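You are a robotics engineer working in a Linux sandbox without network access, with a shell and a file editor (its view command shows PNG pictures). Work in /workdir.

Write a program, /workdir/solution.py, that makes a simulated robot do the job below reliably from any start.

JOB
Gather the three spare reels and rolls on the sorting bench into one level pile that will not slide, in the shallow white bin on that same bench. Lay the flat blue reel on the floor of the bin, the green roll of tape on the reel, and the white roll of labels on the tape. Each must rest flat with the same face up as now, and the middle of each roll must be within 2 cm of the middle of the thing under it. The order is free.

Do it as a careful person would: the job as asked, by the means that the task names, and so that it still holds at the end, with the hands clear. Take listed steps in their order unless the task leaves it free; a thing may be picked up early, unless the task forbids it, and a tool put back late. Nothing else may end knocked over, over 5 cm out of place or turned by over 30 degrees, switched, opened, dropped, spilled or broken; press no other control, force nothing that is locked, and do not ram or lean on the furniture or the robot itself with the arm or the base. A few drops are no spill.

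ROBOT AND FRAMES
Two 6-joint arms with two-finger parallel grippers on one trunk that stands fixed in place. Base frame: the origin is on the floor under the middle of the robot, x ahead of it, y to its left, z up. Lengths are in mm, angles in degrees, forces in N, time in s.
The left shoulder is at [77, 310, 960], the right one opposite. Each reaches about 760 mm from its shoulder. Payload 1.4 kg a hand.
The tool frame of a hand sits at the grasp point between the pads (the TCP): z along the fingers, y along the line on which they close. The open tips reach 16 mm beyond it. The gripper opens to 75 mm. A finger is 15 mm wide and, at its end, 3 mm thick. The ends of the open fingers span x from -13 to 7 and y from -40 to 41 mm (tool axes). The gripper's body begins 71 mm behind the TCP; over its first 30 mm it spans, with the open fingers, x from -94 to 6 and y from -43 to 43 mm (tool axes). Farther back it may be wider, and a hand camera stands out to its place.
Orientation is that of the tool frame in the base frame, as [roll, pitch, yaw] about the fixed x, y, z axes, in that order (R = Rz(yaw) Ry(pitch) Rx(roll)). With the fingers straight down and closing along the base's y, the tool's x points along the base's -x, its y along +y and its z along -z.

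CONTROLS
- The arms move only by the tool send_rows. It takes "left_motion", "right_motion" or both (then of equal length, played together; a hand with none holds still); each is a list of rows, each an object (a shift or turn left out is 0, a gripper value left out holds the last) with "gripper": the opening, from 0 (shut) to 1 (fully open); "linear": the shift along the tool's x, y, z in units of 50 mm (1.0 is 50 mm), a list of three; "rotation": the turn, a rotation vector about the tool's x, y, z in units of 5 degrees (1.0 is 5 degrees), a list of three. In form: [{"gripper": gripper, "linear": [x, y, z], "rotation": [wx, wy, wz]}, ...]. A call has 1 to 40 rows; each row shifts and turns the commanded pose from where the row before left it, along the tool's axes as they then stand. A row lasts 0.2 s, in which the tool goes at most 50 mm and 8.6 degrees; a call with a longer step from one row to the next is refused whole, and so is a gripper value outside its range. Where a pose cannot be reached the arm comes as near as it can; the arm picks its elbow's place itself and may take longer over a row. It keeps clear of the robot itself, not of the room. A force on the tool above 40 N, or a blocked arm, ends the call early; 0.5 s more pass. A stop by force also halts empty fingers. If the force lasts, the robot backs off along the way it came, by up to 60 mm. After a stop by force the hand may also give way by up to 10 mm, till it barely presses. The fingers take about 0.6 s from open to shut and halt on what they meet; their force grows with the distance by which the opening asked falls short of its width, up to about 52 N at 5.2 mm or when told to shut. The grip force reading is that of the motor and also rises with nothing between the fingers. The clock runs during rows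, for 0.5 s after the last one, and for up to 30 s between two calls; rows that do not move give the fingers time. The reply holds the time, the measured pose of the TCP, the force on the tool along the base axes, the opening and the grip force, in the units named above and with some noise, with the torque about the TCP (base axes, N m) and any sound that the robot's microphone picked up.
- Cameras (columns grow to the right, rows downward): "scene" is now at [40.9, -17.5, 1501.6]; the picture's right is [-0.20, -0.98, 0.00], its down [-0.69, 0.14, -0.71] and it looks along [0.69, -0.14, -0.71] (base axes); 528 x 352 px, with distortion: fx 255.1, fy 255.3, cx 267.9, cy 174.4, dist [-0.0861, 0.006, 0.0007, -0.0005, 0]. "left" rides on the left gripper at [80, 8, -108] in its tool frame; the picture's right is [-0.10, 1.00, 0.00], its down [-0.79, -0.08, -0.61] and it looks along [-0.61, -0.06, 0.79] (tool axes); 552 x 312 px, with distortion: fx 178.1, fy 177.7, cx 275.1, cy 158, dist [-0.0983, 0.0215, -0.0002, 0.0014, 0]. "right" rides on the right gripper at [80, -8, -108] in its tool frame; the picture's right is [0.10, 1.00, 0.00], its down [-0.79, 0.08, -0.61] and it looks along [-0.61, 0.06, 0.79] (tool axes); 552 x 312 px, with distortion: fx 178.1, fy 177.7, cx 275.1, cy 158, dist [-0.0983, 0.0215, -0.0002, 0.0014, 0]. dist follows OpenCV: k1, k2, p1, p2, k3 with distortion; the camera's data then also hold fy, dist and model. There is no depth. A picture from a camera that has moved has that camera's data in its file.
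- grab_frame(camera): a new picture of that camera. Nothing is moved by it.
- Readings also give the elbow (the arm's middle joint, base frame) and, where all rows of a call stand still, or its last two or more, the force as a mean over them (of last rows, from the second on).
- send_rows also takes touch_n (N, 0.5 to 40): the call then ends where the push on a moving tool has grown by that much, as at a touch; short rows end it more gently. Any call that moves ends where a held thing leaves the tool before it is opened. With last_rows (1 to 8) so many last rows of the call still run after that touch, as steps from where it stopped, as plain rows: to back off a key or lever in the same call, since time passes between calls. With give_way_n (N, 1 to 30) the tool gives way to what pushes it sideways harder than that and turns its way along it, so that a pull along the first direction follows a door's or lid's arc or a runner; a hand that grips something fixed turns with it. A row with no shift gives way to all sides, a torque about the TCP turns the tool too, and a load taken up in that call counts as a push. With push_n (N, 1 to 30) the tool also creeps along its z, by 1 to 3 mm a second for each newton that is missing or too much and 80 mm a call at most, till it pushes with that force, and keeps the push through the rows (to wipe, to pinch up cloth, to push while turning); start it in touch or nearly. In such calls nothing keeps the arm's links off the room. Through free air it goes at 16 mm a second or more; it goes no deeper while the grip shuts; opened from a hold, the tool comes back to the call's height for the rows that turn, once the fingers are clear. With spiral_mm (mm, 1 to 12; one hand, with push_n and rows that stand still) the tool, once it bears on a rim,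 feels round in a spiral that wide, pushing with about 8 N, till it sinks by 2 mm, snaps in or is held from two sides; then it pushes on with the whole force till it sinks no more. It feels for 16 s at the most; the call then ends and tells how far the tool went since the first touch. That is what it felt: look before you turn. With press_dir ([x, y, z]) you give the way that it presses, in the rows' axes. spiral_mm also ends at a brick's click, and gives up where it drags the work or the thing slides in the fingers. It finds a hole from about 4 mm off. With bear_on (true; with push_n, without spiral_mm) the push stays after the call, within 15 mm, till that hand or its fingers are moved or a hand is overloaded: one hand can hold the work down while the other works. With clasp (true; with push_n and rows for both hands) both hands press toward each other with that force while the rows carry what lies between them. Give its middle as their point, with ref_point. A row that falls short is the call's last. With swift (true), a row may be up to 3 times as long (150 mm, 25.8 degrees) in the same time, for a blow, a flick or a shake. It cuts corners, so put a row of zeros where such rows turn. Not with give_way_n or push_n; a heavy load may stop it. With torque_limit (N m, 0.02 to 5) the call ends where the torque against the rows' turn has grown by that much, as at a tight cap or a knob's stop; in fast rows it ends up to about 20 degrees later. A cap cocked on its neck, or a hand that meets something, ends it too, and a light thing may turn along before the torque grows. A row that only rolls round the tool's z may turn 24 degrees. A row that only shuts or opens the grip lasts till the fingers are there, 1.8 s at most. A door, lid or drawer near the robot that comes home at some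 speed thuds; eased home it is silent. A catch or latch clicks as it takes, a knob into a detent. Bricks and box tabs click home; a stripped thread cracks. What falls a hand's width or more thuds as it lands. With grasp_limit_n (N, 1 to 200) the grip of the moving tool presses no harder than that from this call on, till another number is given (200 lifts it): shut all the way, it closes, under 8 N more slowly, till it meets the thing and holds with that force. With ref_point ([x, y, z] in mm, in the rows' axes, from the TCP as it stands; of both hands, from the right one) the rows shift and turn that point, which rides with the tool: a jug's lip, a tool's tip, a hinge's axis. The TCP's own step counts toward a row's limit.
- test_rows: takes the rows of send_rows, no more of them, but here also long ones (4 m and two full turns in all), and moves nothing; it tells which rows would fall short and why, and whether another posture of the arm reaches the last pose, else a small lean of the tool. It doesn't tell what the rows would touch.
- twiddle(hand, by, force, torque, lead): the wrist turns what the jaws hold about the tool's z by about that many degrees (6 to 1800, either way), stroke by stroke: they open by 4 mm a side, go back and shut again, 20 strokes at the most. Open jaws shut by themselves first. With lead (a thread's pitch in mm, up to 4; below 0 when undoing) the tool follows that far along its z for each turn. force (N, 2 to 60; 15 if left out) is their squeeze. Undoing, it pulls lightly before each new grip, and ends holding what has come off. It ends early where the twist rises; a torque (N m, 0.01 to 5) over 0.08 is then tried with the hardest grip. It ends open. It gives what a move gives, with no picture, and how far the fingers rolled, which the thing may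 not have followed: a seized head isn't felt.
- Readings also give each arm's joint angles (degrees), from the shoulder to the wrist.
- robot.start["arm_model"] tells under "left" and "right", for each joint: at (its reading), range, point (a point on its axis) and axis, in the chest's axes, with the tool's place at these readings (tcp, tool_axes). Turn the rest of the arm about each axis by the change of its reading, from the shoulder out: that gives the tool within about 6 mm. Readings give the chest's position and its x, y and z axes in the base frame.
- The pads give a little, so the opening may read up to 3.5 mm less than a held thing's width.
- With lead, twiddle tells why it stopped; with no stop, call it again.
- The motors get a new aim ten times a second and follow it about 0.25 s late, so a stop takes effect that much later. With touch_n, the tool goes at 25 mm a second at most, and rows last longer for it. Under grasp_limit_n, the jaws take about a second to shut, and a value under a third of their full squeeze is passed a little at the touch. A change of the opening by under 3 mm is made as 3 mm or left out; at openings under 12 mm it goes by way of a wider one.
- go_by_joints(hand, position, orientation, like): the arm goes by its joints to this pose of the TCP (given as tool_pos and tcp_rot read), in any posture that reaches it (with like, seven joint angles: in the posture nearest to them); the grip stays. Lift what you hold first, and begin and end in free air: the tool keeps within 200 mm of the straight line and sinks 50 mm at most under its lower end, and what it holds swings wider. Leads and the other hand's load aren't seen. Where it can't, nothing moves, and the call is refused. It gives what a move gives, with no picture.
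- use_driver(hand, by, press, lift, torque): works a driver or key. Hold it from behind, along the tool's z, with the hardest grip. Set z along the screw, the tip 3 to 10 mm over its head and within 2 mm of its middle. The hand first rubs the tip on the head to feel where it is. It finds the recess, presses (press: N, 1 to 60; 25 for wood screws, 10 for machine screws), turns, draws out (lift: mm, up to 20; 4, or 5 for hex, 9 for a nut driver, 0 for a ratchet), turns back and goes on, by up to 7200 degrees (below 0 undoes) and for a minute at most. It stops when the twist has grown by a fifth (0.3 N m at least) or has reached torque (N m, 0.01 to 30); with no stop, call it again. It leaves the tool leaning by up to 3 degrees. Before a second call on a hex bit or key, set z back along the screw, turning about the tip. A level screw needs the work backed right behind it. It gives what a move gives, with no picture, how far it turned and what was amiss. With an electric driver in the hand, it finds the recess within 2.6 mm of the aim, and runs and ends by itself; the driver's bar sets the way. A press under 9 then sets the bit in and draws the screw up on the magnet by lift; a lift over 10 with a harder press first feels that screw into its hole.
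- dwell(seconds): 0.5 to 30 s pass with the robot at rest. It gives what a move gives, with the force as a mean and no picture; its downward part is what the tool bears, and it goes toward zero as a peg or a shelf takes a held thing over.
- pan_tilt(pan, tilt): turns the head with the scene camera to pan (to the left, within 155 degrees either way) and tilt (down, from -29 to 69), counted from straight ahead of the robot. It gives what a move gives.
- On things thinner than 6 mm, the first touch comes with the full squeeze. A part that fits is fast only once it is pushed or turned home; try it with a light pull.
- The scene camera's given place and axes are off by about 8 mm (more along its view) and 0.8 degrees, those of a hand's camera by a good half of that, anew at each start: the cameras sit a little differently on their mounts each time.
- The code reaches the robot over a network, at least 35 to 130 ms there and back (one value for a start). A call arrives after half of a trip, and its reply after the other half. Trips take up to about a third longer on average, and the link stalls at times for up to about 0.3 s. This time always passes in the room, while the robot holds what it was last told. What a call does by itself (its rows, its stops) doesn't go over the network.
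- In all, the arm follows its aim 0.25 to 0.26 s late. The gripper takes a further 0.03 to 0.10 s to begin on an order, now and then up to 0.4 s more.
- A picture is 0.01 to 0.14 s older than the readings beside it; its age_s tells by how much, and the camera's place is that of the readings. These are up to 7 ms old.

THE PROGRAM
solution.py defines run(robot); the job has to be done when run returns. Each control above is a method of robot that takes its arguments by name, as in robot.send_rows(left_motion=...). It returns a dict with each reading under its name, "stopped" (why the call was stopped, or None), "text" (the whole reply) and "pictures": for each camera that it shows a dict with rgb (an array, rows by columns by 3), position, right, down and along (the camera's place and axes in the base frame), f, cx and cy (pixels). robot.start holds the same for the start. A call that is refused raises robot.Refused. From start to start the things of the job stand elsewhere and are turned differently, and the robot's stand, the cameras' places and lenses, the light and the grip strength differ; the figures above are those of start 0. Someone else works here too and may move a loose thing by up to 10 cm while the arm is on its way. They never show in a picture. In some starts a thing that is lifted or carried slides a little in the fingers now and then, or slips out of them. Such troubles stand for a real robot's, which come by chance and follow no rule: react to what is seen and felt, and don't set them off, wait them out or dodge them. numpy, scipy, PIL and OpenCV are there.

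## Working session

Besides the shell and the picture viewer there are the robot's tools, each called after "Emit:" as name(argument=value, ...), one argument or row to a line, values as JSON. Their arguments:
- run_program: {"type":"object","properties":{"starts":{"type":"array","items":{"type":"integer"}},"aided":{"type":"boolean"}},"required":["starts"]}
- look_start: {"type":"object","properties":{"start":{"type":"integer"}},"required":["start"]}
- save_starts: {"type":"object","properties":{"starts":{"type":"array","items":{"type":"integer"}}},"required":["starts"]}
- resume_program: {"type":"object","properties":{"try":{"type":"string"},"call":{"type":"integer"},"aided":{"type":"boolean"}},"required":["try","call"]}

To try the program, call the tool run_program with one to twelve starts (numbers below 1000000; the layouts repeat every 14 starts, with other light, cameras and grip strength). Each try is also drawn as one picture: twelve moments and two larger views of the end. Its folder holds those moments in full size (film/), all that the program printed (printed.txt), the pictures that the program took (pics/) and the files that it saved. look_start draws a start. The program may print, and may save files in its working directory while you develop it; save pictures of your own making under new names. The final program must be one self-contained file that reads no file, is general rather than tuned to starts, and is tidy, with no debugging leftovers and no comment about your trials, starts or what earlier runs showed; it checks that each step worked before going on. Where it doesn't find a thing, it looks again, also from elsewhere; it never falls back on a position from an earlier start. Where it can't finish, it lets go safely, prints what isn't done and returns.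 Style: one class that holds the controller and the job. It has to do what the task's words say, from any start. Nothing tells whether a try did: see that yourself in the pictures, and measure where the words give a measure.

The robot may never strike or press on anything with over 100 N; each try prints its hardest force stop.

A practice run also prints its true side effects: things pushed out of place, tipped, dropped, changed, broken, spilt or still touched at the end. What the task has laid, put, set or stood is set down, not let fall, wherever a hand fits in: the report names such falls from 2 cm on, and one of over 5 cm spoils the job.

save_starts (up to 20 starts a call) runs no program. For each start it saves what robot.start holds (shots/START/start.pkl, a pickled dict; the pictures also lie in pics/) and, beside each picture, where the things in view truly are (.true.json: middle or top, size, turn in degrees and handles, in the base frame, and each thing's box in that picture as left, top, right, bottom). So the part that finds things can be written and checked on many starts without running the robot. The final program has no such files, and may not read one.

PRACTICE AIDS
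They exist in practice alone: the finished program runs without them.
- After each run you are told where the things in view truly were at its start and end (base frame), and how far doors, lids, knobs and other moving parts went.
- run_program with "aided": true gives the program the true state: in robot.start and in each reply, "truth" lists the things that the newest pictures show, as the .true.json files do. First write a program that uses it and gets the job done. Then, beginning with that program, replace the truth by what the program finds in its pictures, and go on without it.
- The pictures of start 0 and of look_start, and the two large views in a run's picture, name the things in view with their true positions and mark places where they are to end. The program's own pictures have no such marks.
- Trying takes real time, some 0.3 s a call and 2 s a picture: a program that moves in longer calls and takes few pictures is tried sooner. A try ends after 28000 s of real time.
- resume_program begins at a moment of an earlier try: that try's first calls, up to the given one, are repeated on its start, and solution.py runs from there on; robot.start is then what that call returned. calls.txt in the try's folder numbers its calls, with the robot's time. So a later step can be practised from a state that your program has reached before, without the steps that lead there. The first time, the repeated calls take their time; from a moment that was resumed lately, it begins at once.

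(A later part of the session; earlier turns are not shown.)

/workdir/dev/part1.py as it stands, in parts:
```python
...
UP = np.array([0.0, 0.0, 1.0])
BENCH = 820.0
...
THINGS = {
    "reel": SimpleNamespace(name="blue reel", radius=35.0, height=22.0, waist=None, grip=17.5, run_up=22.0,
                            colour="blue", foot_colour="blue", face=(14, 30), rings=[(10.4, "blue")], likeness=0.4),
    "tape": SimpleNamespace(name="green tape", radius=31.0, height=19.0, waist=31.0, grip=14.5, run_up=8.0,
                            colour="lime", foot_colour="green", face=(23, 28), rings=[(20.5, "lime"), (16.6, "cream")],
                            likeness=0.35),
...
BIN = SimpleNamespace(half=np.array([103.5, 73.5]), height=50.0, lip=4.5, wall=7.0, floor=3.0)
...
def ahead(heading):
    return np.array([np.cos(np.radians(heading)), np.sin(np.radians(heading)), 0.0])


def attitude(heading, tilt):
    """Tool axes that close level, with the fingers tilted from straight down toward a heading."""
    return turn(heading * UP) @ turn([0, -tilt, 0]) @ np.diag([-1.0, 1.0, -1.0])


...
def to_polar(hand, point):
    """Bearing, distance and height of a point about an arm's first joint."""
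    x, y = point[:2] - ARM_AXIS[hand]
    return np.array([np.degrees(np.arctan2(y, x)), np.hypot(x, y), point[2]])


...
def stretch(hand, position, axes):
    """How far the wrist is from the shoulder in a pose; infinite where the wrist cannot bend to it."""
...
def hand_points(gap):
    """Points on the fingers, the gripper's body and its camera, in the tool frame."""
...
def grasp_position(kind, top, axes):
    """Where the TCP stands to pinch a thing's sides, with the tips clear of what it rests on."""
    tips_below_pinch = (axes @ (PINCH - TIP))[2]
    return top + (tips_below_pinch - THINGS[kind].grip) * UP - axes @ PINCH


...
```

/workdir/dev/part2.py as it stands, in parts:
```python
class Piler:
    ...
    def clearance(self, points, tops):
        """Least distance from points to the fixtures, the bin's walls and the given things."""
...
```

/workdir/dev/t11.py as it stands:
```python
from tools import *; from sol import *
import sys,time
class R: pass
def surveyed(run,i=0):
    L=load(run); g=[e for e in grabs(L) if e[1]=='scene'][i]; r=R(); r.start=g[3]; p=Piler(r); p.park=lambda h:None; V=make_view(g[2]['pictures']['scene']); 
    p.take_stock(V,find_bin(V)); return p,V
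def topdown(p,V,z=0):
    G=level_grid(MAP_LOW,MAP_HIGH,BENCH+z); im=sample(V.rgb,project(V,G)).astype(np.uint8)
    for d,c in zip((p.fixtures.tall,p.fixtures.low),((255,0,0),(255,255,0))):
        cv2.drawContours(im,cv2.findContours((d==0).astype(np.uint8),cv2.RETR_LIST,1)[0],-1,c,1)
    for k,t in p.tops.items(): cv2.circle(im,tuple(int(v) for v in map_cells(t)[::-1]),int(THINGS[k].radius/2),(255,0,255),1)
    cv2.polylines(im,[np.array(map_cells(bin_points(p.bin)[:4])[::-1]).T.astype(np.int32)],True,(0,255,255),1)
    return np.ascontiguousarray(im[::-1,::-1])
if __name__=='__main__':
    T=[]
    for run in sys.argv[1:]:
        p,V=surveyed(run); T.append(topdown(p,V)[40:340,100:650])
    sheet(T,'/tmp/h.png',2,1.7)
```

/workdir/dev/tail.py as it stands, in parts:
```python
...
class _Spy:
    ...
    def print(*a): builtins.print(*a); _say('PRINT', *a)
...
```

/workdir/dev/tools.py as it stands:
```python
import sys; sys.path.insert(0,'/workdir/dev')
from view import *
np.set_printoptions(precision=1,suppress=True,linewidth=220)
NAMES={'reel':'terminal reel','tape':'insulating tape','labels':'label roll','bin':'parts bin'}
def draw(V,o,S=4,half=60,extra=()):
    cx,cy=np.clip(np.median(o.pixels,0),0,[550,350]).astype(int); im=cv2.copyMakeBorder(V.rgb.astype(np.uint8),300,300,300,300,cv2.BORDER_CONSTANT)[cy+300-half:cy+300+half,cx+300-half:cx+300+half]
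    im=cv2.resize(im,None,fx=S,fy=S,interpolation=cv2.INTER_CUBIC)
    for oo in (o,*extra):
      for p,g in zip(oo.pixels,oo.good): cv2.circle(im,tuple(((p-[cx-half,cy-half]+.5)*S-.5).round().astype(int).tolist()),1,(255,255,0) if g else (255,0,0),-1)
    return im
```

Emit:
run_program(
  starts=[1,8,11,12,13],
  aided=true,
)

```text
start 1: the program ran to its end; ended at 50 s after 31 calls; force stops 0; side effects: none; picture: runs/009_start1/film.png
truly, at the start (base frame, mm): terminal reel middle [739.0, 194.0, 831.0], turned 111.0 degrees; parts bin middle [510.0, -44.0, 845.0], turned 14.0 degrees; insulating tape middle [480.0, 179.0, 829.0], turned 87.0 degrees; label roll middle [637.0, -314.0, 842.0], turned -129.0 degrees; pinion motor middle [492.0, 493.0, 841.0], turned 64.0 degrees; pinion motor middle [488.0, 446.0, 841.0], turned 158.0 degrees; pinion motor middle [492.0, 402.0, 841.0], turned 57.0 degrees; pinion motor middle [493.0, 354.0, 841.0], turned 27.0 degrees; pinion motor middle [539.0, 490.0, 841.0], turned -58.0 degrees; pinion motor middle [538.0, 446.0, 841.0], turned 46.0 degrees; pinion motor middle [488.0, 309.0, 841.0], turned 166.0 degrees; pinion motor middle [536.0, 401.0, 841.0], turned 131.0 degrees; pinion motor middle [537.0, 355.0, 841.0], turned 96.0 degrees; parts tray middle [560.0, 400.0, 828.0], turned -90.0 degrees; pinion motor middle [582.0, 491.0, 841.0], turned -145.0 degrees; pinion motor middle [583.0, 448.0, 841.0], turned 117.0 degrees
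truly, at the end (base frame, mm): terminal reel middle [739.0, 194.0, 831.0], turned 111.0 degrees; parts bin middle [510.0, -44.0, 845.0], turned 14.0 degrees; insulating tape middle [480.0, 179.0, 829.0], turned 87.0 degrees; label roll middle [637.0, -314.0, 842.0], turned -129.0 degrees; pinion motor middle [492.0, 493.0, 841.0], turned 64.0 degrees; pinion motor middle [488.0, 446.0, 841.0], turned 158.0 degrees; pinion motor middle [492.0, 402.0, 841.0], turned 57.0 degrees
Trouble: the blue reel cannot be reached.
Trouble: the blue reel cannot be reached.
Trouble: the blue reel cannot be reached.
Trouble: the blue reel cannot be reached.
Trouble: the blue reel cannot be reached.
Trouble: the blue reel cannot be reached.
Trouble: the blue reel cannot be reached.
Trouble: the blue reel cannot be reached.
Trouble: the blue reel cannot be reached.
Trouble: the blue reel cannot be reached.
Trouble: the blue reel cannot be reached.
Trouble: the blue reel cannot be reached.
Not piled in the white bin: blue reel, green tape, white label roll.
time 50.4 pics 13 calls 31

start 8: the program ran to its end; ended at 133 s after 101 calls; force stops 0; side effects: none; picture: runs/009_start8/film.png
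truly, at the start (base frame, mm): terminal reel middle [531.0, 89.0, 831.0], turned -37.0 degrees; parts bin middle [465.0, -74.0, 845.0], turned -159.0 degrees; insulating tape middle [366.0, 188.0, 829.0], turned -10.0 degrees; label roll middle [536.0, -320.0, 842.0], turned 144.0 degrees; pinion motor middle [438.0, 259.0, 841.0], turned 166.0 degrees; pinion motor middle [443.0, 304.0, 841.0], turned 27.0 degrees; pinion motor middle [489.0, 258.0, 841.0], turned 27.0 degrees; pinion motor middle [487.0, 305.0, 841.0], turned 96.0 degrees; pinion motor middle [442.0, 352.0, 841.0], turned 57.0 degrees; pinion motor middle [532.0, 257.0, 841.0], turned -103.0 degrees; pinion motor middle [486.0, 351.0, 841.0], turned 131.0 degrees; pinion motor middle [533.0, 303.0, 841.0], turned -122.0 degrees; pinion motor middle [438.0, 396.0, 841.0], turned 158.0 degrees; parts tray middle [510.0, 350.0, 828.0], turned -90.0 degrees; pinion motor middle [534.0, 351.0, 841.0], turned 80.0 degrees; pinion motor middle [488.0, 396.0, 841.0], turned 46.0 degrees
truly, at the end (base frame, mm): terminal reel middle [464.0, -76.0, 835.0], turned -85.0 degrees; parts bin middle [465.0, -74.0, 845.0], turned -159.0 degrees; insulating tape middle [469.0, -82.0, 855.0], turned -33.0 degrees; label roll middle [469.0, -82.0, 887.0], turned 143.0 degrees; pinion motor middle [442.0, 443.0, 841.0], turned 64.0 degrees; pinion motor middle [438.0, 396.0, 841.0], turned 158.0 degrees; pinion motor middle [489.0, 440.0, 841.0], turned -58.0 degrees; sealed motor can carton middle [530.0, -650.0, 885.0], turned -92.0 degrees; pinion motor middle [442.0, 352.0, 841.0], turned 57.0 degrees; pinion motor middle [488.0, 396.0, 841.0], turned 46.0 degrees; pinion motor middle [443.0, 304.0,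 841.0], turned 27.0 degrees
The pile is in the white bin.
time 133.2 pics 24 calls 101

start 11: the program ran to its end; ended at 141 s after 106 calls; force stops 0; side effects: none; picture: runs/009_start11/film.png
truly, at the start (base frame, mm): terminal reel middle [606.0, 63.0, 831.0], turned 139.0 degrees; parts bin middle [444.0, -121.0, 845.0], turned -18.0 degrees; insulating tape middle [382.0, 40.0, 829.0], turned -158.0 degrees; label roll middle [624.0, -333.0, 842.0], turned 59.0 degrees; pinion motor middle [488.0, 446.0, 841.0], turned 158.0 degrees; pinion motor middle [492.0, 402.0, 841.0], turned 57.0 degrees; pinion motor middle [492.0, 493.0, 841.0], turned 64.0 degrees; pinion motor middle [493.0, 354.0, 841.0], turned 27.0 degrees; pinion motor middle [488.0, 309.0, 841.0], turned 166.0 degrees; pinion motor middle [538.0, 446.0, 841.0], turned 46.0 degrees; pinion motor middle [536.0, 401.0, 841.0], turned 131.0 degrees; pinion motor middle [539.0, 490.0, 841.0], turned -58.0 degrees; pinion motor middle [537.0, 355.0, 841.0], turned 96.0 degrees; pinion motor middle [539.0, 308.0, 841.0], turned 27.0 degrees; parts tray middle [560.0, 400.0, 828.0], turned -90.0 degrees; pinion motor middle [583.0, 448.0, 841.0], turned 117.0 degrees
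truly, at the end (base frame, mm): terminal reel middle [449.0, -126.0, 835.0], turned 141.0 degrees; parts bin middle [444.0, -121.0, 845.0], turned -18.0 degrees; insulating tape middle [452.0, -124.0, 855.0], turned -166.0 degrees; label roll middle [455.0, -122.0, 887.0], turned 129.0 degrees; pinion motor middle [492.0, 493.0, 841.0], turned 64.0 degrees; pinion motor middle [488.0, 446.0, 841.0], turned 158.0 degrees; pinion motor middle [492.0, 402.0, 841.0], turned 57.0 degrees; pinion motor middle [539.0, 490.0, 841.0], turned -58.0 degrees; pinion motor middle [493.0, 354.0, 841.0], turned 27.0 degrees; pinion motor middle [538.0, 446.0, 841.0], turned 46.0 degrees
The pile is in the white bin.
time 140.6 pics 25 calls 106

start 12: the program ran to its end; ended at 156 s after 124 calls; force stops 0; side effects: none; picture: runs/009_start12/film.png
truly, at the start (base frame, mm): terminal reel middle [637.0, 158.0, 831.0], turned 85.0 degrees; parts bin middle [486.0, -83.0, 845.0], turned -90.0 degrees; insulating tape middle [422.0, 179.0, 829.0], turned -129.0 degrees; label roll middle [396.0, -345.0, 842.0], turned 166.0 degrees; pinion motor middle [538.0, 446.0, 841.0], turned 158.0 degrees; pinion motor middle [542.0, 493.0, 841.0], turned 64.0 degrees; pinion motor middle [542.0, 402.0, 841.0], turned 57.0 degrees; pinion motor middle [543.0, 354.0, 841.0], turned 27.0 degrees; pinion motor middle [538.0, 309.0, 841.0], turned 166.0 degrees; pinion motor middle [588.0, 446.0, 841.0], turned 46.0 degrees; pinion motor middle [589.0, 490.0, 841.0], turned -58.0 degrees; pinion motor middle [586.0, 401.0, 841.0], turned 131.0 degrees; pinion motor middle [587.0, 355.0, 841.0], turned 96.0 degrees; parts tray middle [610.0, 400.0, 828.0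], turned -90.0 degrees; pinion motor middle [589.0, 308.0, 841.0], turned 27.0 degrees; pinion motor middle [632.0, 491.0, 841.0], turned -145.0 degrees
truly, at the end (base frame, mm): terminal reel middle [478.0, -87.0, 835.0], turned 148.0 degrees; parts bin middle [486.0, -83.0, 845.0], turned -90.0 degrees; insulating tape middle [485.0, -90.0, 855.0], turned -135.0 degrees; label roll middle [485.0, -90.0, 887.0], turned -160.0 degrees; pinion motor middle [542.0, 493.0, 841.0], turned 64.0 degrees
Trouble: the blue reel slipped out of the fingers.
The pile is in the white bin.
time 156.2 pics 31 calls 124

start 13: the program ran to its end; ended at 415 s after 261 calls; force stops 0; side effects: none; picture: runs/009_start13/film.png
truly, at the start (base frame, mm): terminal reel middle [560.0, 200.0, 831.0], turned -111.0 degrees; parts bin middle [646.0, -60.0, 845.0], turned 91.0 degrees; insulating tape middle [513.0, -31.0, 829.0], turned -50.0 degrees; label roll middle [661.0, -332.0, 842.0], turned -71.0 degrees; pinion motor middle [538.0, 446.0, 841.0], turned 158.0 degrees; pinion motor middle [542.0, 493.0, 841.0], turned 64.0 degrees; pinion motor middle [542.0, 402.0, 841.0], turned 57.0 degrees; pinion motor middle [543.0, 354.0, 841.0], turned 27.0 degrees; pinion motor middle [538.0, 309.0, 841.0], turned 166.0 degrees; pinion motor middle [588.0, 446.0, 841.0], turned 46.0 degrees; pinion motor middle [589.0, 490.0, 841.0], turned -58.0 degrees; pinion motor middle [586.0, 401.0, 841.0], turned 131.0 degrees; pinion motor middle [587.0, 355.0, 841.0], turned 96.0 degrees; pinion motor middle [589.0, 308.0, 841.0], turned 27.0 degrees; parts tray middle [610.0, 400.0, 828.0], turned -90.0 degrees; pinion motor middle [633.0, 448.0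, 841.0], turned 117.0 degrees
truly, at the end (base frame, mm): terminal reel middle [622.0, -72.0, 835.0], turned -163.0 degrees; parts bin middle [646.0, -60.0, 845.0], turned 91.0 degrees; insulating tape middle [513.0, -31.0, 829.0], turned -50.0 degrees; label roll middle [661.0, -332.0, 842.0], turned -71.0 degrees
Trouble: the blue reel is not where it was.
Trouble: the blue reel is not where it was.
Trouble: the blue reel slipped out of the fingers.
Trouble: the blue reel is not where it was.
Trouble: the blue reel slipped out of the fingers.
Trouble: the blue reel cannot be reached.
Trouble: the blue reel cannot be reached.
Trouble: the blue reel cannot be reached.
Trouble: the blue reel cannot be reached.
Not piled in the white bin: blue reel, green tape, white label roll.
time 415.2 pics 54 calls 261
```

```bash
cd /workdir && grep -n -m1 -B14 "slipped" runs/009_start12/trace.txt | cut -c1-260; grep -n -m1 -A12 "^PRINT" runs/009_start12/trace.txt | cut -c1-200;  echo; grep -v "^ *fit\|rise\|settle\|track\|=> \[" runs/009_start13/trace.txt | cut -c1-210 | sed -n '8,150p'
```

```text
70-      #20 t28.1 l 2 rows -> [634.9 162.5 842.3] F [-5.1  2.1  1.8] gap 75.0 0.1 
71-    track left reel [640.6 160.5 840.9]
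72-      #21 PIC 8 left reel[637. 158. 831.] t0 tape[422. 179. 829.] t0 labels[ 396. -345.  842.] t0 bin[486. -83. 845.] t0
73-      fit reel q0.67 [641.5 160.4 840.3] moved [ 0.9 -0.  -0.6] n [-0.4 -0.2] doubt [0.7 0.3 0.4 0.5]
74-      => [641.5 160.4 840.2]
75-    #22 t29.5 l 2 rows -> [635.7 162.4 842.2] F [-8.1  1.4  0.7] gap 68.8 25.2 
76-  travel left [430.  -71.6 918.9] R(h-12 t29.8 r-0.3)
77-    rise left 914.2
78-      #23 t31.1 l 5 rows -> [609.5 168.6 895.3] F [ 2.5 -0.8 -1.4] gap 68.8 25.3 
79-      #24 t32.0 l 2 rows -> [611.2 167.4 915.2] F [13.1 -2.9  0.5] gap 68.8 25.3 
80-    #25 t35.1 l 15 rows -> [537.9  29.9 919.4] F [ 9.1 -4.6  1.1] gap 24.6 0.0 stopped in row 7 (left hand): the held thing left the tool; the commanded pose is now the measured one 60.1]
81-chest axes: [[1.0, 0.0, 0.0], [0.0, 1.0, 0.0], [0.0, 0.0, 1.0]]
82-head pan, tilt: [0.0, 51.9]
83-stopped in row 7 (left hand): the held thing left the tool; the commanded pose is now the measured one
84:    !! RuntimeError('the blue reel slipped out of the fingers')
86:PRINT Trouble: the blue reel slipped out of the fingers.
87-recover
88-  #26 t36.5 l 2 rows -> [538.2  31.  918.7] F [-0.4  0.9 -0.4] gap 74.7 0.1 
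89-  park left
90-    rise left 1010.0
91-      #27 t38.3 l 6 rows -> [ 510.9   47.5 1000.6] F [ 0.4  0.6 -2.3] gap 74.7 0.0 
92-      #28 t39.3 l 2 rows -> [ 510.2   47.1 1010.8] F [-5.7  4.1 -5. ] gap 74.7 0.0 
93-    #29 t44.8 l 25 rows -> [ 152.3  555.2 1036.3] F [0.6 2.  1.6] gap 74.7 0.1 
94-  park right
95-survey
96-  #31 PIC 9 scene reel[561.  61. 831.] t0 tape[422. 179. 829.] t0 labels[ 396. -345.  842.] t0 bin[486. -83. 845.] t0
97-  fit bin q1.00 [479.8 -67.3 873.6] moved [-6.2 -1.3  3.6] n [0. 0.] doubt [1.  0.3 1.4 0.3]
98-  fit reel q0.51 [559.5  77.2 841.9] moved [ 0.1  0.  -0.1] n [0.1 0. ] doubt [1.  0.5 1.  0.5]

approach reel
  plan reel
    => {cost=1.5 hand=left tilt=25 take=-12.2 top=[500.1 204.6 842. ] drag=True}
  park right
  look_from_above left reel [568.5 189.7 842. ] -12.2 25
    travel left [539.1 196.1 932. ] R(h-12 t25.0 r0.0)
      #5 t17.6 l 21 rows -> [541.6 199.  934.6] F [-4.2  0.7  0. ] gap 75.0 0.0 
    #6 PIC 2 left reel[560. 200. 831.] t0 tape[513. -31. 829.] t0 labels[ 661. -332.  842.] t0 bin[646. -60. 845.] t0
    sight left view reel [568.5 189.7 842. ] 45.0
      near reel q0.96 [554.4 206.3 831. ] n [ 4.3 -2.6] doubt [0.6 0.2 0.9 0.8]
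  plan reel
    => {cost=1.5 hand=left tilt=25 take=-11.1 top=[499.8 203.2 842. ] drag=True}
  => ({cost=1.5 hand=left tilt=25 take=-11.1 top=[499.8 203.2 842. ] drag=True}, [562.2 201.7 832. ])
drag reel {cost=1.5 hand=left tilt=25 take=-11.1 top=[499.8 203.2 842. ] drag=True} [562.2 201.7 832. ]
  hover left reel [562.2 201.7 832. ] [541.5 205.8 889.5] R(h-11 t25.0 r0.0)
    travel left [541.5 205.8 889.5] R(h-11 t25.0 r0.0)
      #7 t19.9 l 4 rows -> [541.6 203.9 891.5] F [-4.9  0.2 -0.5] gap 75.0 0.1 
    #8 PIC 3 left reel[560. 200. 831.] t0 tape[513. -31. 829.] t0 labels[ 661. -332.  842.] t0 bin[646. -60. 845.] t0
    sight left view reel [562.2 201.7 832. ] 25.0
      near reel q0.93 [562.2 204.  834.2] n [ 0.3 -0.2] doubt [0.6 0.2 0.6 0.6]
  #9 t23.9 l 2 rows -> [541.4 206.1 889.8] F [-2.1 -0.3  0.2] gap 0.0 18.0 
  lower left [541.7 207.9 851.8] R(h-11 t25.0 r0.0) 16.0
      #10 t25.1 l 3 rows -> [543.3 206.5 872. ] F [-0.5  0.1  1.3] gap 0.0 17.8 
    #11 t26.2 l 2 rows -> [544.9 206.4 868.5] F [0.2 0.  1. ] gap 0.0 18.3 
    #12 t27.3 l 2 rows -> [543.9 206.9 863.1] F [-6.   0.4  2. ] gap 0.0 18.9 
    #13 t28.3 l 2 rows -> [545.1 207.  859.1] F [-0.2  0.   1.3] gap 0.0 18.2 
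    #14 t29.4 l 2 rows -> [545.1 206.6 853.5] F [ 0.3 -0.4  0.8] gap 0.0 18.0 
    #15 t30.4 l 2 rows -> [545.5 206.8 852.1] F [ 2.6 -1.3  4.6] gap 0.0 18.5 
    #16 t31.4 l 2 rows -> [546.9 206.2 851.9] F [ 3.8 -1.4  4.5] gap 0.0 18.5 
    #17 t32.5 l 2 rows -> [549.7 205.6 851.5] F [ 2.7 -0.5  5.7] gap 0.0 18.2 
    #18 t33.5 l 2 rows -> [549.8 205.9 851.1] F [ 2.1 -1.1  9. ] gap 0.0 18.2 
    => -0.7
  #19 t36.1 l 10 rows -> [503.1 215.8 849.1] F [ 6.1 -1.7  4.2] gap 0.0 18.3 
    #20 t37.5 l 4 rows -> [476.  220.6 860.9] F [-1.8 -0.5 -2.8] gap 0.0 18.4 
    #21 t39.0 l 4 rows -> [500.3 217.  892.7] F [ 0.   0.  -1.4] gap 0.0 18.4 
  #22 t40.4 l 2 rows -> [501.7 216.8 893.9] F [ 3.  -1.  -1.1] gap 75.0 0.0 
  look_from_above left reel [493.5 215.2 832. ] -11.1 25
    travel left [464.  220.9 922. ] R(h-11 t25.0 r0.0)
      #23 t41.8 l 4 rows -> [464.5 222.  922.3] F [ 0.4  0.9 -1.8] gap 75.0 0.1 
    #24 PIC 4 left reel[500. 212. 831.] t0 tape[513. -31. 829.] t0 labels[ 661. -332.  842.] t0 bin[646. -60. 845.] t0
    sight left view reel [493.5 215.2 832. ] 45.0
      near reel q0.94 [502.9 214.3 832.9] n [-0.5 -0.1] doubt [0.8 0.3 0.9 0.8]
approach reel
  plan reel
    => {cost=1.5 hand=left tilt=25 take=-11.0 top=[439.7 215.4 842. ] drag=True}
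  park right
  look_from_above left reel [502.2 214.1 832. ] -11.0 25
    travel left [472.6 219.8 922. ] R(h-11 t25.0 r0.0)
      #25 t43.8 l 3 rows -> [474.  218.5 932.3] F [-3.7  2.  -0.5] gap 75.0 0.1 
    #26 PIC 5 left reel[500. 212. 831.] t0 tape[513. -31. 829.] t0 labels[ 661. -332.  842.] t0 bin[646. -60. 845.] t0
    sight left view reel [502.2 214.1 832. ] 45.0
      near reel q0.94 [501.6 213.9 833.1] n [ 0.9 -0.1] doubt [0.7 0.3 0.9 0.8]
  plan reel
    => {cost=1.5 hand=left tilt=25 take=-11.0 top=[439.7 215.5 842. ] drag=True}
  => ({cost=1.5 hand=left tilt=25 take=-11.0 top=[439.7 215.5 842. ] drag=True}, [503.2 213.7 833.6])
drag reel {cost=1.5 hand=left tilt=25 take=-11.0 top=[439.7 215.5 842. ] drag=True} [503.2 213.7 833.6]
  hover left reel [503.2 213.7 833.6] [482.4 217.8 891. ] R(h-11 t25.0 r0.0)
    travel left [482.4 217.8 891. ] R(h-11 t25.0 r0.0)
      #27 t45.9 l 4 rows -> [482.5 217.9 894. ] F [0.4 0.2 1.7] gap 75.0 0.1 
    #28 PIC 6 left reel[500. 212. 831.] t0 tape[513. -31. 829.] t0 labels[ 661. -332.  842.] t0 bin[646. -60. 845.] t0
    sight left view reel [503.2 213.7 833.6] 25.0
      near reel q0.96 [503.2 215.1 834. ] n [-0.4 -0.3] doubt [0.6 0.2 0.6 0.7]
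  #29 t50.1 l 2 rows -> [481.5 218.2 890.2] F [-3.8  0.2 -0.7] gap 0.0 28.9 
  lower left [482.  218.9 851.3] R(h-11 t25.0 r0.0) 16.0
      #30 t51.3 l 3 rows -> [484.8 217.4 870.6] F [0.1 0.3 0.8] gap 0.0 28.8 
    #31 t52.3 l 2 rows -> [484.5 217.8 865.8] F [-0.3 -0.1  0.8] gap 0.0 29.4 
    #32 t53.4 l 2 rows -> [483.7 218.3 860.2] F [-0.2 -0.4  1.9] gap 0.0 29.0 
    #33 t54.4 l 2 rows -> [484.4 218.  855.8] F [-0.2 -0.6  2.4] gap 0.0 29.3 
    #34 t55.4 l 2 rows -> [484.1 217.  852. ] F [-2.3  1.2  3.2] gap 0.0 29.8 
    #35 t56.4 l 2 rows -> [487.4 217.4 851.6] F [ 0.5 -0.4  5.2] gap 0.0 29.3 
    #36 t57.5 l 2 rows -> [489.3 217.1 851.5] F [-1.  -0.1  5.8] gap 0.0 29.2 
    #37 t58.5 l 2 rows -> [492.8 217.1 851. ] F [-1.8 -0.5  7.3] gap 0.0 29.5 
    #38 t59.5 l 2 rows -> [495.8 216.2 850.6] F [-2.2  0.6 10. ] gap 0.0 29.6 
    => -0.7
  #39 t62.1 l 10 rows -> [448.5 225.8 848.8] F [3.7 0.1 4.4] gap 0.0 29.5 
    #40 t63.6 l 4 rows -> [416.2 233.  864.2] F [-1.4 -1.1 -3.3] gap 0.0 29.6 
    #41 t65.0 l 4 rows -> [446.6 225.8 889.2] F [ 0.5 -0.4 -2. ] gap 0.0 29.3 
  #42 t66.8 l 2 rows -> [447.5 225.4 890.6] F [-1.1  1.  -1.5] gap 74.6 0.1 
  look_from_above left reel [434.5 227.1 833.6] -11.0 25
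    travel left [404.9 232.9 923.5] R(h-11 t25.0 r0.0)
      #43 t68.3 l 4 rows -> [407.4 233.8 924.5] F [ 1.2  0.  -1.6] gap 74.6 0.0 
    #44 PIC 7 left reel[441. 225. 831.] t0 tape[513. -31. 829.] t0 labels[ 661. -332.  842.] t0 bin[646. -60. 845.] t0
    sight left view reel [434.5 227.1 833.6] 45.0
      near reel q0.97 [443.  226.6 833.4] n [0.1 0.1] doubt [0.7 0.3 0.8 0.8]
approach reel
  plan reel
    => {cost=5.5 hand=right tilt=50 take=83.0 top=[439.8 145.6 842. ] drag=True}
  park left
      #45 t70.7 l 6 rows -> [ 407.   234.5 1010.1] F [-1.3  0.7 -1.9] gap 74.6 0.0 
    #46 t74.6 l 16 rows -> [ 152.6  554.1 1037.8] F [ 1.1 -2.5 -3.8] gap 74.6 0.0 
  look_from_above right reel [448.3 215.1 842. ] 83.0 50
    travel right [441.1 156.4 930.1] R(h83 t50.0 r0.0)
      #47 t82.3 r 35 rows -> [447.9 152.4 937.4] F [-5.5 -5.5 -1. ] gap 75.0 0.1 
    #48 PIC 8 right reel[441. 225. 831.] t0 tape[513. -31. 829.] t0 labels[ 661. -332.  842.] t0 bin[646. -60. 845.] t0
    sight right view reel [448.3 215.1 842. ] 45.0
      near reel q0.69 [439.4 230.  845. ] n [0.5 0.5] doubt [0.3 1.5 0.8 0.6]
  plan reel
    => {cost=6.3 hand=right tilt=55 take=84.4 top=[441.5 145.5 842. ] drag=True}
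  => ({cost=6.3 hand=right tilt=55 take=84.4 top=[441.5 145.5 842. ] drag=True}, [440.3 230.9 845.7])
drag reel {cost=6.3 hand=right tilt=55 take=84.4 top=[441.5 145.5 842. ] drag=True} [440.3 230.9 845.7]
  hover right reel [440.3 230.9 845.7] [437.4 201.3 900.6] R(h84 t55.0 r0.0)
    travel right [437.4 201.3 900.6] R(h84 t55.0 r0.0)
      #49 t84.2 r 4 rows -> [433.6 196.8 893.2] F [-4.9 -4.8 -0.4] gap 75.0 0.0 
    #50 PIC 9 right reel[441. 225. 831.] t0 tape[513. -31. 829.] t0 labels[ 661. -332.  842.] t0 bin[646. -60. 845.] t0
    sight right view reel [440.3 230.9 845.7] 25.0
      near reel q0.54 [439.3 229.5 847.4] n [0.  0.1] doubt [0.2 0.9 0.4 0.6]
  #51 t88.4 r 2 rows -> [434.7 199.9 893.9] F [ 0.3 -0.2  0.9] gap 0.0 29.6 
  lower right [436.4 199.9 862.4] R(h84 t55.0 r0.0) 16.0
      #52 t89.7 r 3 rows -> [434.7 201.6 886.7] F [-1.  -0.4  1.8] gap 0.0 29.3 
      #53 t90.7 r 2 rows -> [434.3 199.7 874.1] F [-3.3 -2.8  1.2] gap 0.0 29.7 
    #54 t91.7 r 2 rows -> [434.7 200.3 870.5] F [-0.8 -0.8  1.5] gap 0.0 29.4 
    #55 t92.8 r 2 rows -> [435.3 200.5 865. ] F [-1.1 -1.1  1.2] gap 0.0 29.5 
    #56 t93.8 r 2 rows -> [436.5 202.6 861.9] F [-0.2 -1.4  1.7] gap 0.0 29.1 
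    #57 t94.8 r 2 rows -> [438.1 204.1 861.5] F [1.  0.5 3.2] gap 0.0 28.6 
    #58 t95.8 r 2 rows -> [439.7 206.3 861.5] F [-0.2  0.6  3.9] gap 0.0 29.2 
    #59 t96.9 r 2 rows -> [441.3 207.8 861.1] F [-0.4 -0.7  3.5] gap 0.0 29.1 
    #60 t97.9 r 2 rows -> [442.1 210.  860.6] F [-1.9 -2.3  3.6] gap 0.0 28.8 
    => -1.8
  #61 t100.5 r 10 rows -> [428.9 138.7 839.2] F [ 3.   4.1 -1. ] gap 0.0 28.6 
    #62 t102.2 r 5 rows -> [426.3 133.5 886.1] F [-0.9 -0.5 -2. ] gap 0.0 29.4 
    #63 t103.2 r 2 rows -> [429.4 136.6 902.9] F [ 1.   1.7 -1.5] gap 0.0 29.0 
  #64 t104.6 r 2 rows -> [430.2 136.6 904.9] F [-1.4 -1.  -1.3] gap 75.0 0.0 
  look_from_above right reel [433.5 161.2 845.7] 84.4 55
    travel right [427.1  96.7 933.1] R(h84 t55.0 r0.0)
      #65 t106.0 r 4 rows -> [431.7  99.9 937.2] F [3.6 4.  0.5] gap 75.0 0.0 
    #66 PIC 10 right reel[441. 225. 831.] t0 tape[513. -31. 829.] t0 labels[ 661. -332.  842.] t0 bin[646. -60. 845.] t0
    sight right view reel [433.5 161.2 845.7] 45.0
      near reel q0.21 [433.6 196.2 841.8] n [6.2 0.5] doubt [ 1.7 11.6  4.9  1.7]
      !! RuntimeError('the blue reel is not where it was')
    !! RuntimeError('the blue reel is not where it was')
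  !! RuntimeError('the blue reel is not where it was')
PRINT Trouble: the blue reel is not where it was.
recover
  park left
  park right
      #67 t107.9 r 5 rows -> [ 427.7   95.1 1003.4] F [-0.9  0.7 -1.7] gap 75.0 0.0 
      #68 t108.9 r 2 rows -> [ 431.1   99.9 1016.3] F [ 2.1  1.3 -0.1] gap 75.0 0.2 
    #69 t115.5 r 30 rows -> [ 156.4 -554.  1037.2] F [ 0.8 -1.7  1.5] gap 75.0 0.0 
survey
  #71 PIC 11 scene reel[441. 225. 831.] t0 tape[513. -31. 829.] t0 labels[ 661. -332.  842.] t0 bin[646. -60. 845.] t0
approach reel
  plan reel
    => {cost=6.3 hand=right tilt=55 take=84.3 top=[441.  143.8 842. ] drag=True}
```

```bash
cd /workdir && grep -v "^ *fit\|rise\|settle\|track\|=> \[" runs/009_start13/trace.txt | cut -c1-190 | sed -n '150,420p' | grep -n "PRINT\|PIC\|=> {\|stopped\|set_down\|^carry\|^drag" | cut -c1-170 | tail -62;  sed -n 14,30p runs/009_start1/trace.txt | cut -c1-200
```

```text
1:    => {cost=6.3 hand=right tilt=55 take=84.3 top=[441.  143.8 842. ] drag=True}
6:    #73 PIC 12 right reel[441. 225. 831.] t0 tape[513. -31. 829.] t0 labels[ 661. -332.  842.] t0 bin[646. -60. 845.] t0
10:    => {cost=6.3 hand=right tilt=55 take=84.4 top=[441.2 143.7 842. ] drag=True}
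12:drag reel {cost=6.3 hand=right tilt=55 take=84.4 top=[441.2 143.7 842. ] drag=True} [439.4 230.8 847. ]
16:    #75 PIC 13 right reel[441. 225. 831.] t0 tape[513. -31. 829.] t0 labels[ 661. -332.  842.] t0 bin[646. -60. 845.] t0
41:    #94 PIC 14 right reel[441. 225. 831.] t0 tape[513. -31. 829.] t0 labels[ 661. -332.  842.] t0 bin[646. -60. 845.] t0
47:PRINT Trouble: the blue reel is not where it was.
55:  #99 PIC 15 scene reel[441. 225. 831.] t0 tape[513. -31. 829.] t0 labels[ 661. -332.  842.] t0 bin[646. -60. 845.] t0
58:    => {cost=36.4 hand=left tilt=15 take=-11.1 put=-17.2 top=[480. 160. 842.] last=False drag=False}
63:    #101 PIC 16 left reel[441. 225. 831.] t0 tape[513. -31. 829.] t0 labels[ 661. -332.  842.] t0 bin[646. -60. 845.] t0
67:    => {cost=36.4 hand=left tilt=15 take=-10.6 put=-16.8 top=[480. 160. 842.] last=False drag=False}
69:carry reel {cost=36.4 hand=left tilt=15 take=-10.6 put=-16.8 top=[480. 160. 842.] last=False drag=False} [442.  228.6 837.2]
74:      #103 PIC 17 left reel[441. 225. 831.] t0 tape[513. -31. 829.] t0 labels[ 661. -332.  842.] t0 bin[646. -60. 845.] t0
78:      #105 PIC 18 left reel[441. 225. 831.] t0 tape[513. -31. 829.] t0 labels[ 661. -332.  842.] t0 bin[646. -60. 845.] t0
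80:      #107 PIC 19 left reel[441. 225. 831.] t0 tape[513. -31. 829.] t0 labels[ 661. -332.  842.] t0 bin[646. -60. 845.] t0
82:      #109 PIC 20 left reel[441. 225. 831.] t0 tape[513. -31. 829.] t0 labels[ 661. -332.  842.] t0 bin[646. -60. 845.] t0
88:  #114 PIC 21 left reel[474. 175. 869.] t1 tape[513. -31. 829.] t0 labels[ 661. -332.  842.] t0 bin[646. -60. 845.] t0
90:  set_down [474.  175.1 837.2] -16.8
107:    #127 PIC 22 left reel[474. 170. 831.] t0 tape[513. -31. 829.] t0 labels[ 661. -332.  842.] t0 bin[646. -60. 845.] t0
112:    => {cost=31.1 hand=right tilt=40 take=49.0 put=7.9 top=[655.4 -69.7 845. ] last=True drag=False}
119:    #131 PIC 23 right reel[474. 170. 831.] t0 tape[513. -31. 829.] t0 labels[ 661. -332.  842.] t0 bin[646. -60. 845.] t0
123:    => {cost=33.3 hand=right tilt=40 take=48.7 put=7.5 top=[655.4 -69.7 845. ] last=True drag=False}
125:carry reel {cost=33.3 hand=right tilt=40 take=48.7 put=7.5 top=[655.4 -69.7 845. ] last=True drag=False} [475.2 172.1 843.9]
130:      #133 PIC 24 right reel[474. 170. 831.] t0 tape[513. -31. 829.] t0 labels[ 661. -332.  842.] t0 bin[646. -60. 845.] t0
134:      #135 PIC 25 right reel[474. 170. 831.] t0 tape[513. -31. 829.] t0 labels[ 661. -332.  842.] t0 bin[646. -60. 845.] t0
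136:      #137 PIC 26 right reel[474. 170. 831.] t0 tape[513. -31. 829.] t0 labels[ 661. -332.  842.] t0 bin[646. -60. 845.] t0
138:      #139 PIC 27 right reel[474. 170. 831.] t0 tape[513. -31. 829.] t0 labels[ 661. -332.  842.] t0 bin[646. -60. 845.] t0
142:      #142 t219.5 r 3 rows -> [467.1 159.7 918.5] F [-8.6 -9.8 -3.2] gap 23.3 0.1 stopped in row 3 (right hand): the held thing left the tool; the commanded pose is n
145:stopped in row 3 (right hand): the held thing left the tool; the commanded pose is now the measured one
149:PRINT Trouble: the blue reel slipped out of the fingers.
158:  #148 PIC 28 scene reel[483. 151. 831.] t0 tape[513. -31. 829.] t0 labels[ 661. -332.  842.] t0 bin[646. -60. 845.] t0
161:    => {cost=30.9 hand=right tilt=40 take=47.0 put=7.5 top=[655.5 -69.8 845. ] last=True drag=False}
166:    #150 PIC 29 right reel[483. 151. 831.] t0 tape[513. -31. 829.] t0 labels[ 661. -332.  842.] t0 bin[646. -60. 845.] t0
170:    => {cost=1.8 hand=left tilt=25 take=-33.8 top=[432.9 179.2 842. ] drag=True}
177:    #154 PIC 30 left reel[483. 151. 831.] t0 tape[513. -31. 829.] t0 labels[ 661. -332.  842.] t0 bin[646. -60. 845.] t0
181:    => {cost=1.8 hand=left tilt=25 take=-34.2 top=[433.2 179.5 842. ] drag=True}
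183:drag reel {cost=1.8 hand=left tilt=25 take=-34.2 top=[433.2 179.5 842. ] drag=True} [484.6 152.5 835.1]
187:    #156 PIC 31 left reel[483. 151. 831.] t0 tape[513. -31. 829.] t0 labels[ 661. -332.  842.] t0 bin[646. -60. 845.] t0
209:    #172 PIC 32 left reel[434. 184. 831.] t0 tape[513. -31. 829.] t0 labels[ 661. -332.  842.] t0 bin[646. -60. 845.] t0
214:    => {cost=4.7 hand=right tilt=45 take=82.5 top=[433.  106.8 842. ] drag=True}
221:    #176 PIC 33 right reel[434. 184. 831.] t0 tape[513. -31. 829.] t0 labels[ 661. -332.  842.] t0 bin[646. -60. 845.] t0
225:    => {cost=4.7 hand=right tilt=45 take=82.6 top=[433.2 106.8 842. ] drag=True}
227:drag reel {cost=4.7 hand=right tilt=45 take=82.6 top=[433.2 106.8 842. ] drag=True} [433.7 189.1 845.1]
231:    #178 PIC 34 right reel[434. 184. 831.] t0 tape[513. -31. 829.] t0 labels[ 661. -332.  842.] t0 bin[646. -60. 845.] t0
255:    #196 PIC 35 right reel[434. 184. 831.] t0 tape[513. -31. 829.] t0 labels[ 661. -332.  842.] t0 bin[646. -60. 845.] t0
261:PRINT Trouble: the blue reel is not where it was.
268:  #200 PIC 36 scene reel[434. 184. 831.] t0 tape[513. -31. 829.] t0 labels[ 661. -332.  842.] t0 bin[646. -60. 845.] t0
271:    => {cost=29.9 hand=right tilt=40 take=52.5 put=7.5 top=[655.4 -69.8 845. ] last=True drag=False}
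  fit labels q0.48 [734.8 -72.8 865. ] moved [-0.  -0.1 -0. ] n [ 0. -0.] doubt [1.6 0.9 1.  0.5]
approach reel
  plan reel
    => {cost=16.1 hand=left tilt=50 take=-8.0 top=[677.4 212.9 842. ] drag=True}
  park right
  look_from_above left reel [746.7 203.1 842. ] -8.0 50
    travel left [688.1 211.4 930.1] R(h-8 t50.0 r0.0)
      rise left 1038.9
      #5 t18.2 l 26 rows -> [687.  216.  934.1] F [-8.4  1.3 -2.1] gap 74.9 0.0 
    #6 PIC 2 left reel[739. 194. 831.] t0 tape[480. 179. 829.] t0 labels[ 637. -314.  842.] t0 bin[510. -44. 845.] t0
    fit 74.9 q0.92 [ 0.6 -2.2  0.1] moved [ 0.6 -0.2  0.1] n [ 0. -0.] doubt [0.2 0.1 0.7 0. ]
    sight left view reel [746.7 203.1 842. ] 45.0
      near reel q0.81 [740.1 193.1 826.3] n [4.8 1.1] doubt [1.  0.4 0.7 0.6]
      => [749.  195.2 830.7]
    => [749.  195.2 830.7]
  plan reel
    !! RuntimeError('the blue reel cannot be reached')
```

```bash
cd /workdir && python3 dev/t11.py 009_start13 009_start12; cat > dev/t16.py <<'E'
from t11 import *
p,V=surveyed('009_start13'); print(p.bin.centre)
hand='right'; body=hand_points(75)
for kind,z in (('reel',845),('tape',864),('labels',909)):
  for dx in (0,-20):
    top=np.append(p.bin.centre[:2]+[dx,0],z); print(kind,top)
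    sw=range(-60,61,15); print('     ',' '.join('%8d'%s for s in sw))
    rise = max(BENCH + BIN.height + 20 + THINGS[kind].height - top[2], 20)
    for tilt in (35,40,45,50):
        row=[]
        for swing in sw:
            heading=to_polar(hand,top)[0]+swing; axes,back=attitude(heading,tilt),-THINGS[kind].run_up*ahead(heading)
            pos=grasp_position(kind,top,axes); span=max(stretch(hand,pos+s,axes) for s in (0,.5*back+rise*UP))
            row.append('%4.0f/%3.0f'%(p.clearance(np.vstack([pos+s+body@axes.T for s in (0,back)]),{}),min(span,999)))
        print('%5d'%tilt,' '.join(row))
E
python3 dev/t16.py
```

```text
[655.4 -69.8 875.1]
reel [655.4 -69.8 845. ]
           -60      -45      -30      -15        0       15       30       45       60
   35    0/999    0/999    7/999    8/999    3/999    0/999    0/999    0/999    7/999
   40    0/999    0/999    4/999    4/511    1/506    0/511    0/999    0/999    4/999
   45    0/999    0/999    1/507    1/490    0/484    0/490    0/507    0/999    1/999
   50    0/999    0/999    2/489    0/470    0/463    0/470    1/489    0/999    0/999
reel [635.4 -69.8 845. ]
           -60      -45      -30      -15        0       15       30       45       60
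   35    0/999    0/999    0/999    0/515    0/511    0/515    0/999    0/999    0/999
   40    0/999    0/999    0/509    0/494    0/488    0/494    0/509    0/999    0/999
   45    0/999    0/999    0/490    0/473    0/467    0/473    0/490    0/999    0/999
   50    0/999    0/503    0/471    0/452    0/446    0/452    0/471    0/503    0/999
tape [655.4 -69.8 864. ]
           -60      -45      -30      -15        0       15       30       45       60
   35   15/999   19/999   26/999   31/999   21/999   16/999   14/999   14/999   17/999
   40   13/999   16/999   23/999   28/999   18/513   14/999   12/999   13/999   15/999
   45   10/999   13/999   20/513   24/496   15/491   11/496    9/513   10/999   13/999
   50    7/999   10/999   17/494   20/476   12/470    7/476    7/494    7/999   11/999
tape [635.4 -69.8 864. ]
           -60      -45      -30      -15        0       15       30       45       60
   35    2/999    3/999   12/999   15/999    6/999    2/999    2/999    0/999    1/999
   40    1/999    2/999   10/514   13/500    4/495    1/500    1/514    0/999    1/999
   45    0/999    0/999    9/495   10/479    3/473    0/479    0/495    0/999    0/999
   50    0/999    0/506    6/476    7/458    2/452    0/458    0/476    0/506    0/999
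labels [655.4 -69.8 909. ]
           -60      -45      -30      -15        0       15       30       45       60
   35   36/999   42/999   49/999   53/999   45/999   39/999   34/999   31/999   30/999
   40   37/999   42/999   49/999   52/999   44/999   39/999   34/999   31/999   31/999
   45   36/999   41/999   47/999   50/503   44/497   38/503   34/999   31/999   31/999
   50   36/999   41/999   45/500   48/482   42/476   37/482   34/500   32/999   31/999
labels [635.4 -69.8 909. ]
           -60      -45      -30      -15        0       15       30       45       60
   35   21/999   26/999   33/999   36/999   28/999   23/999   20/999   19/999   19/999
   40   22/999   27/999   34/999   37/507   29/502   23/507   20/999   19/999   19/999
   45   22/999   27/999   34/502   36/485   29/480   23/485   20/502   19/999   19/999
   50   22/999   28/512   33/483   35/465   30/459   24/465   20/483   19/512   19/999
```

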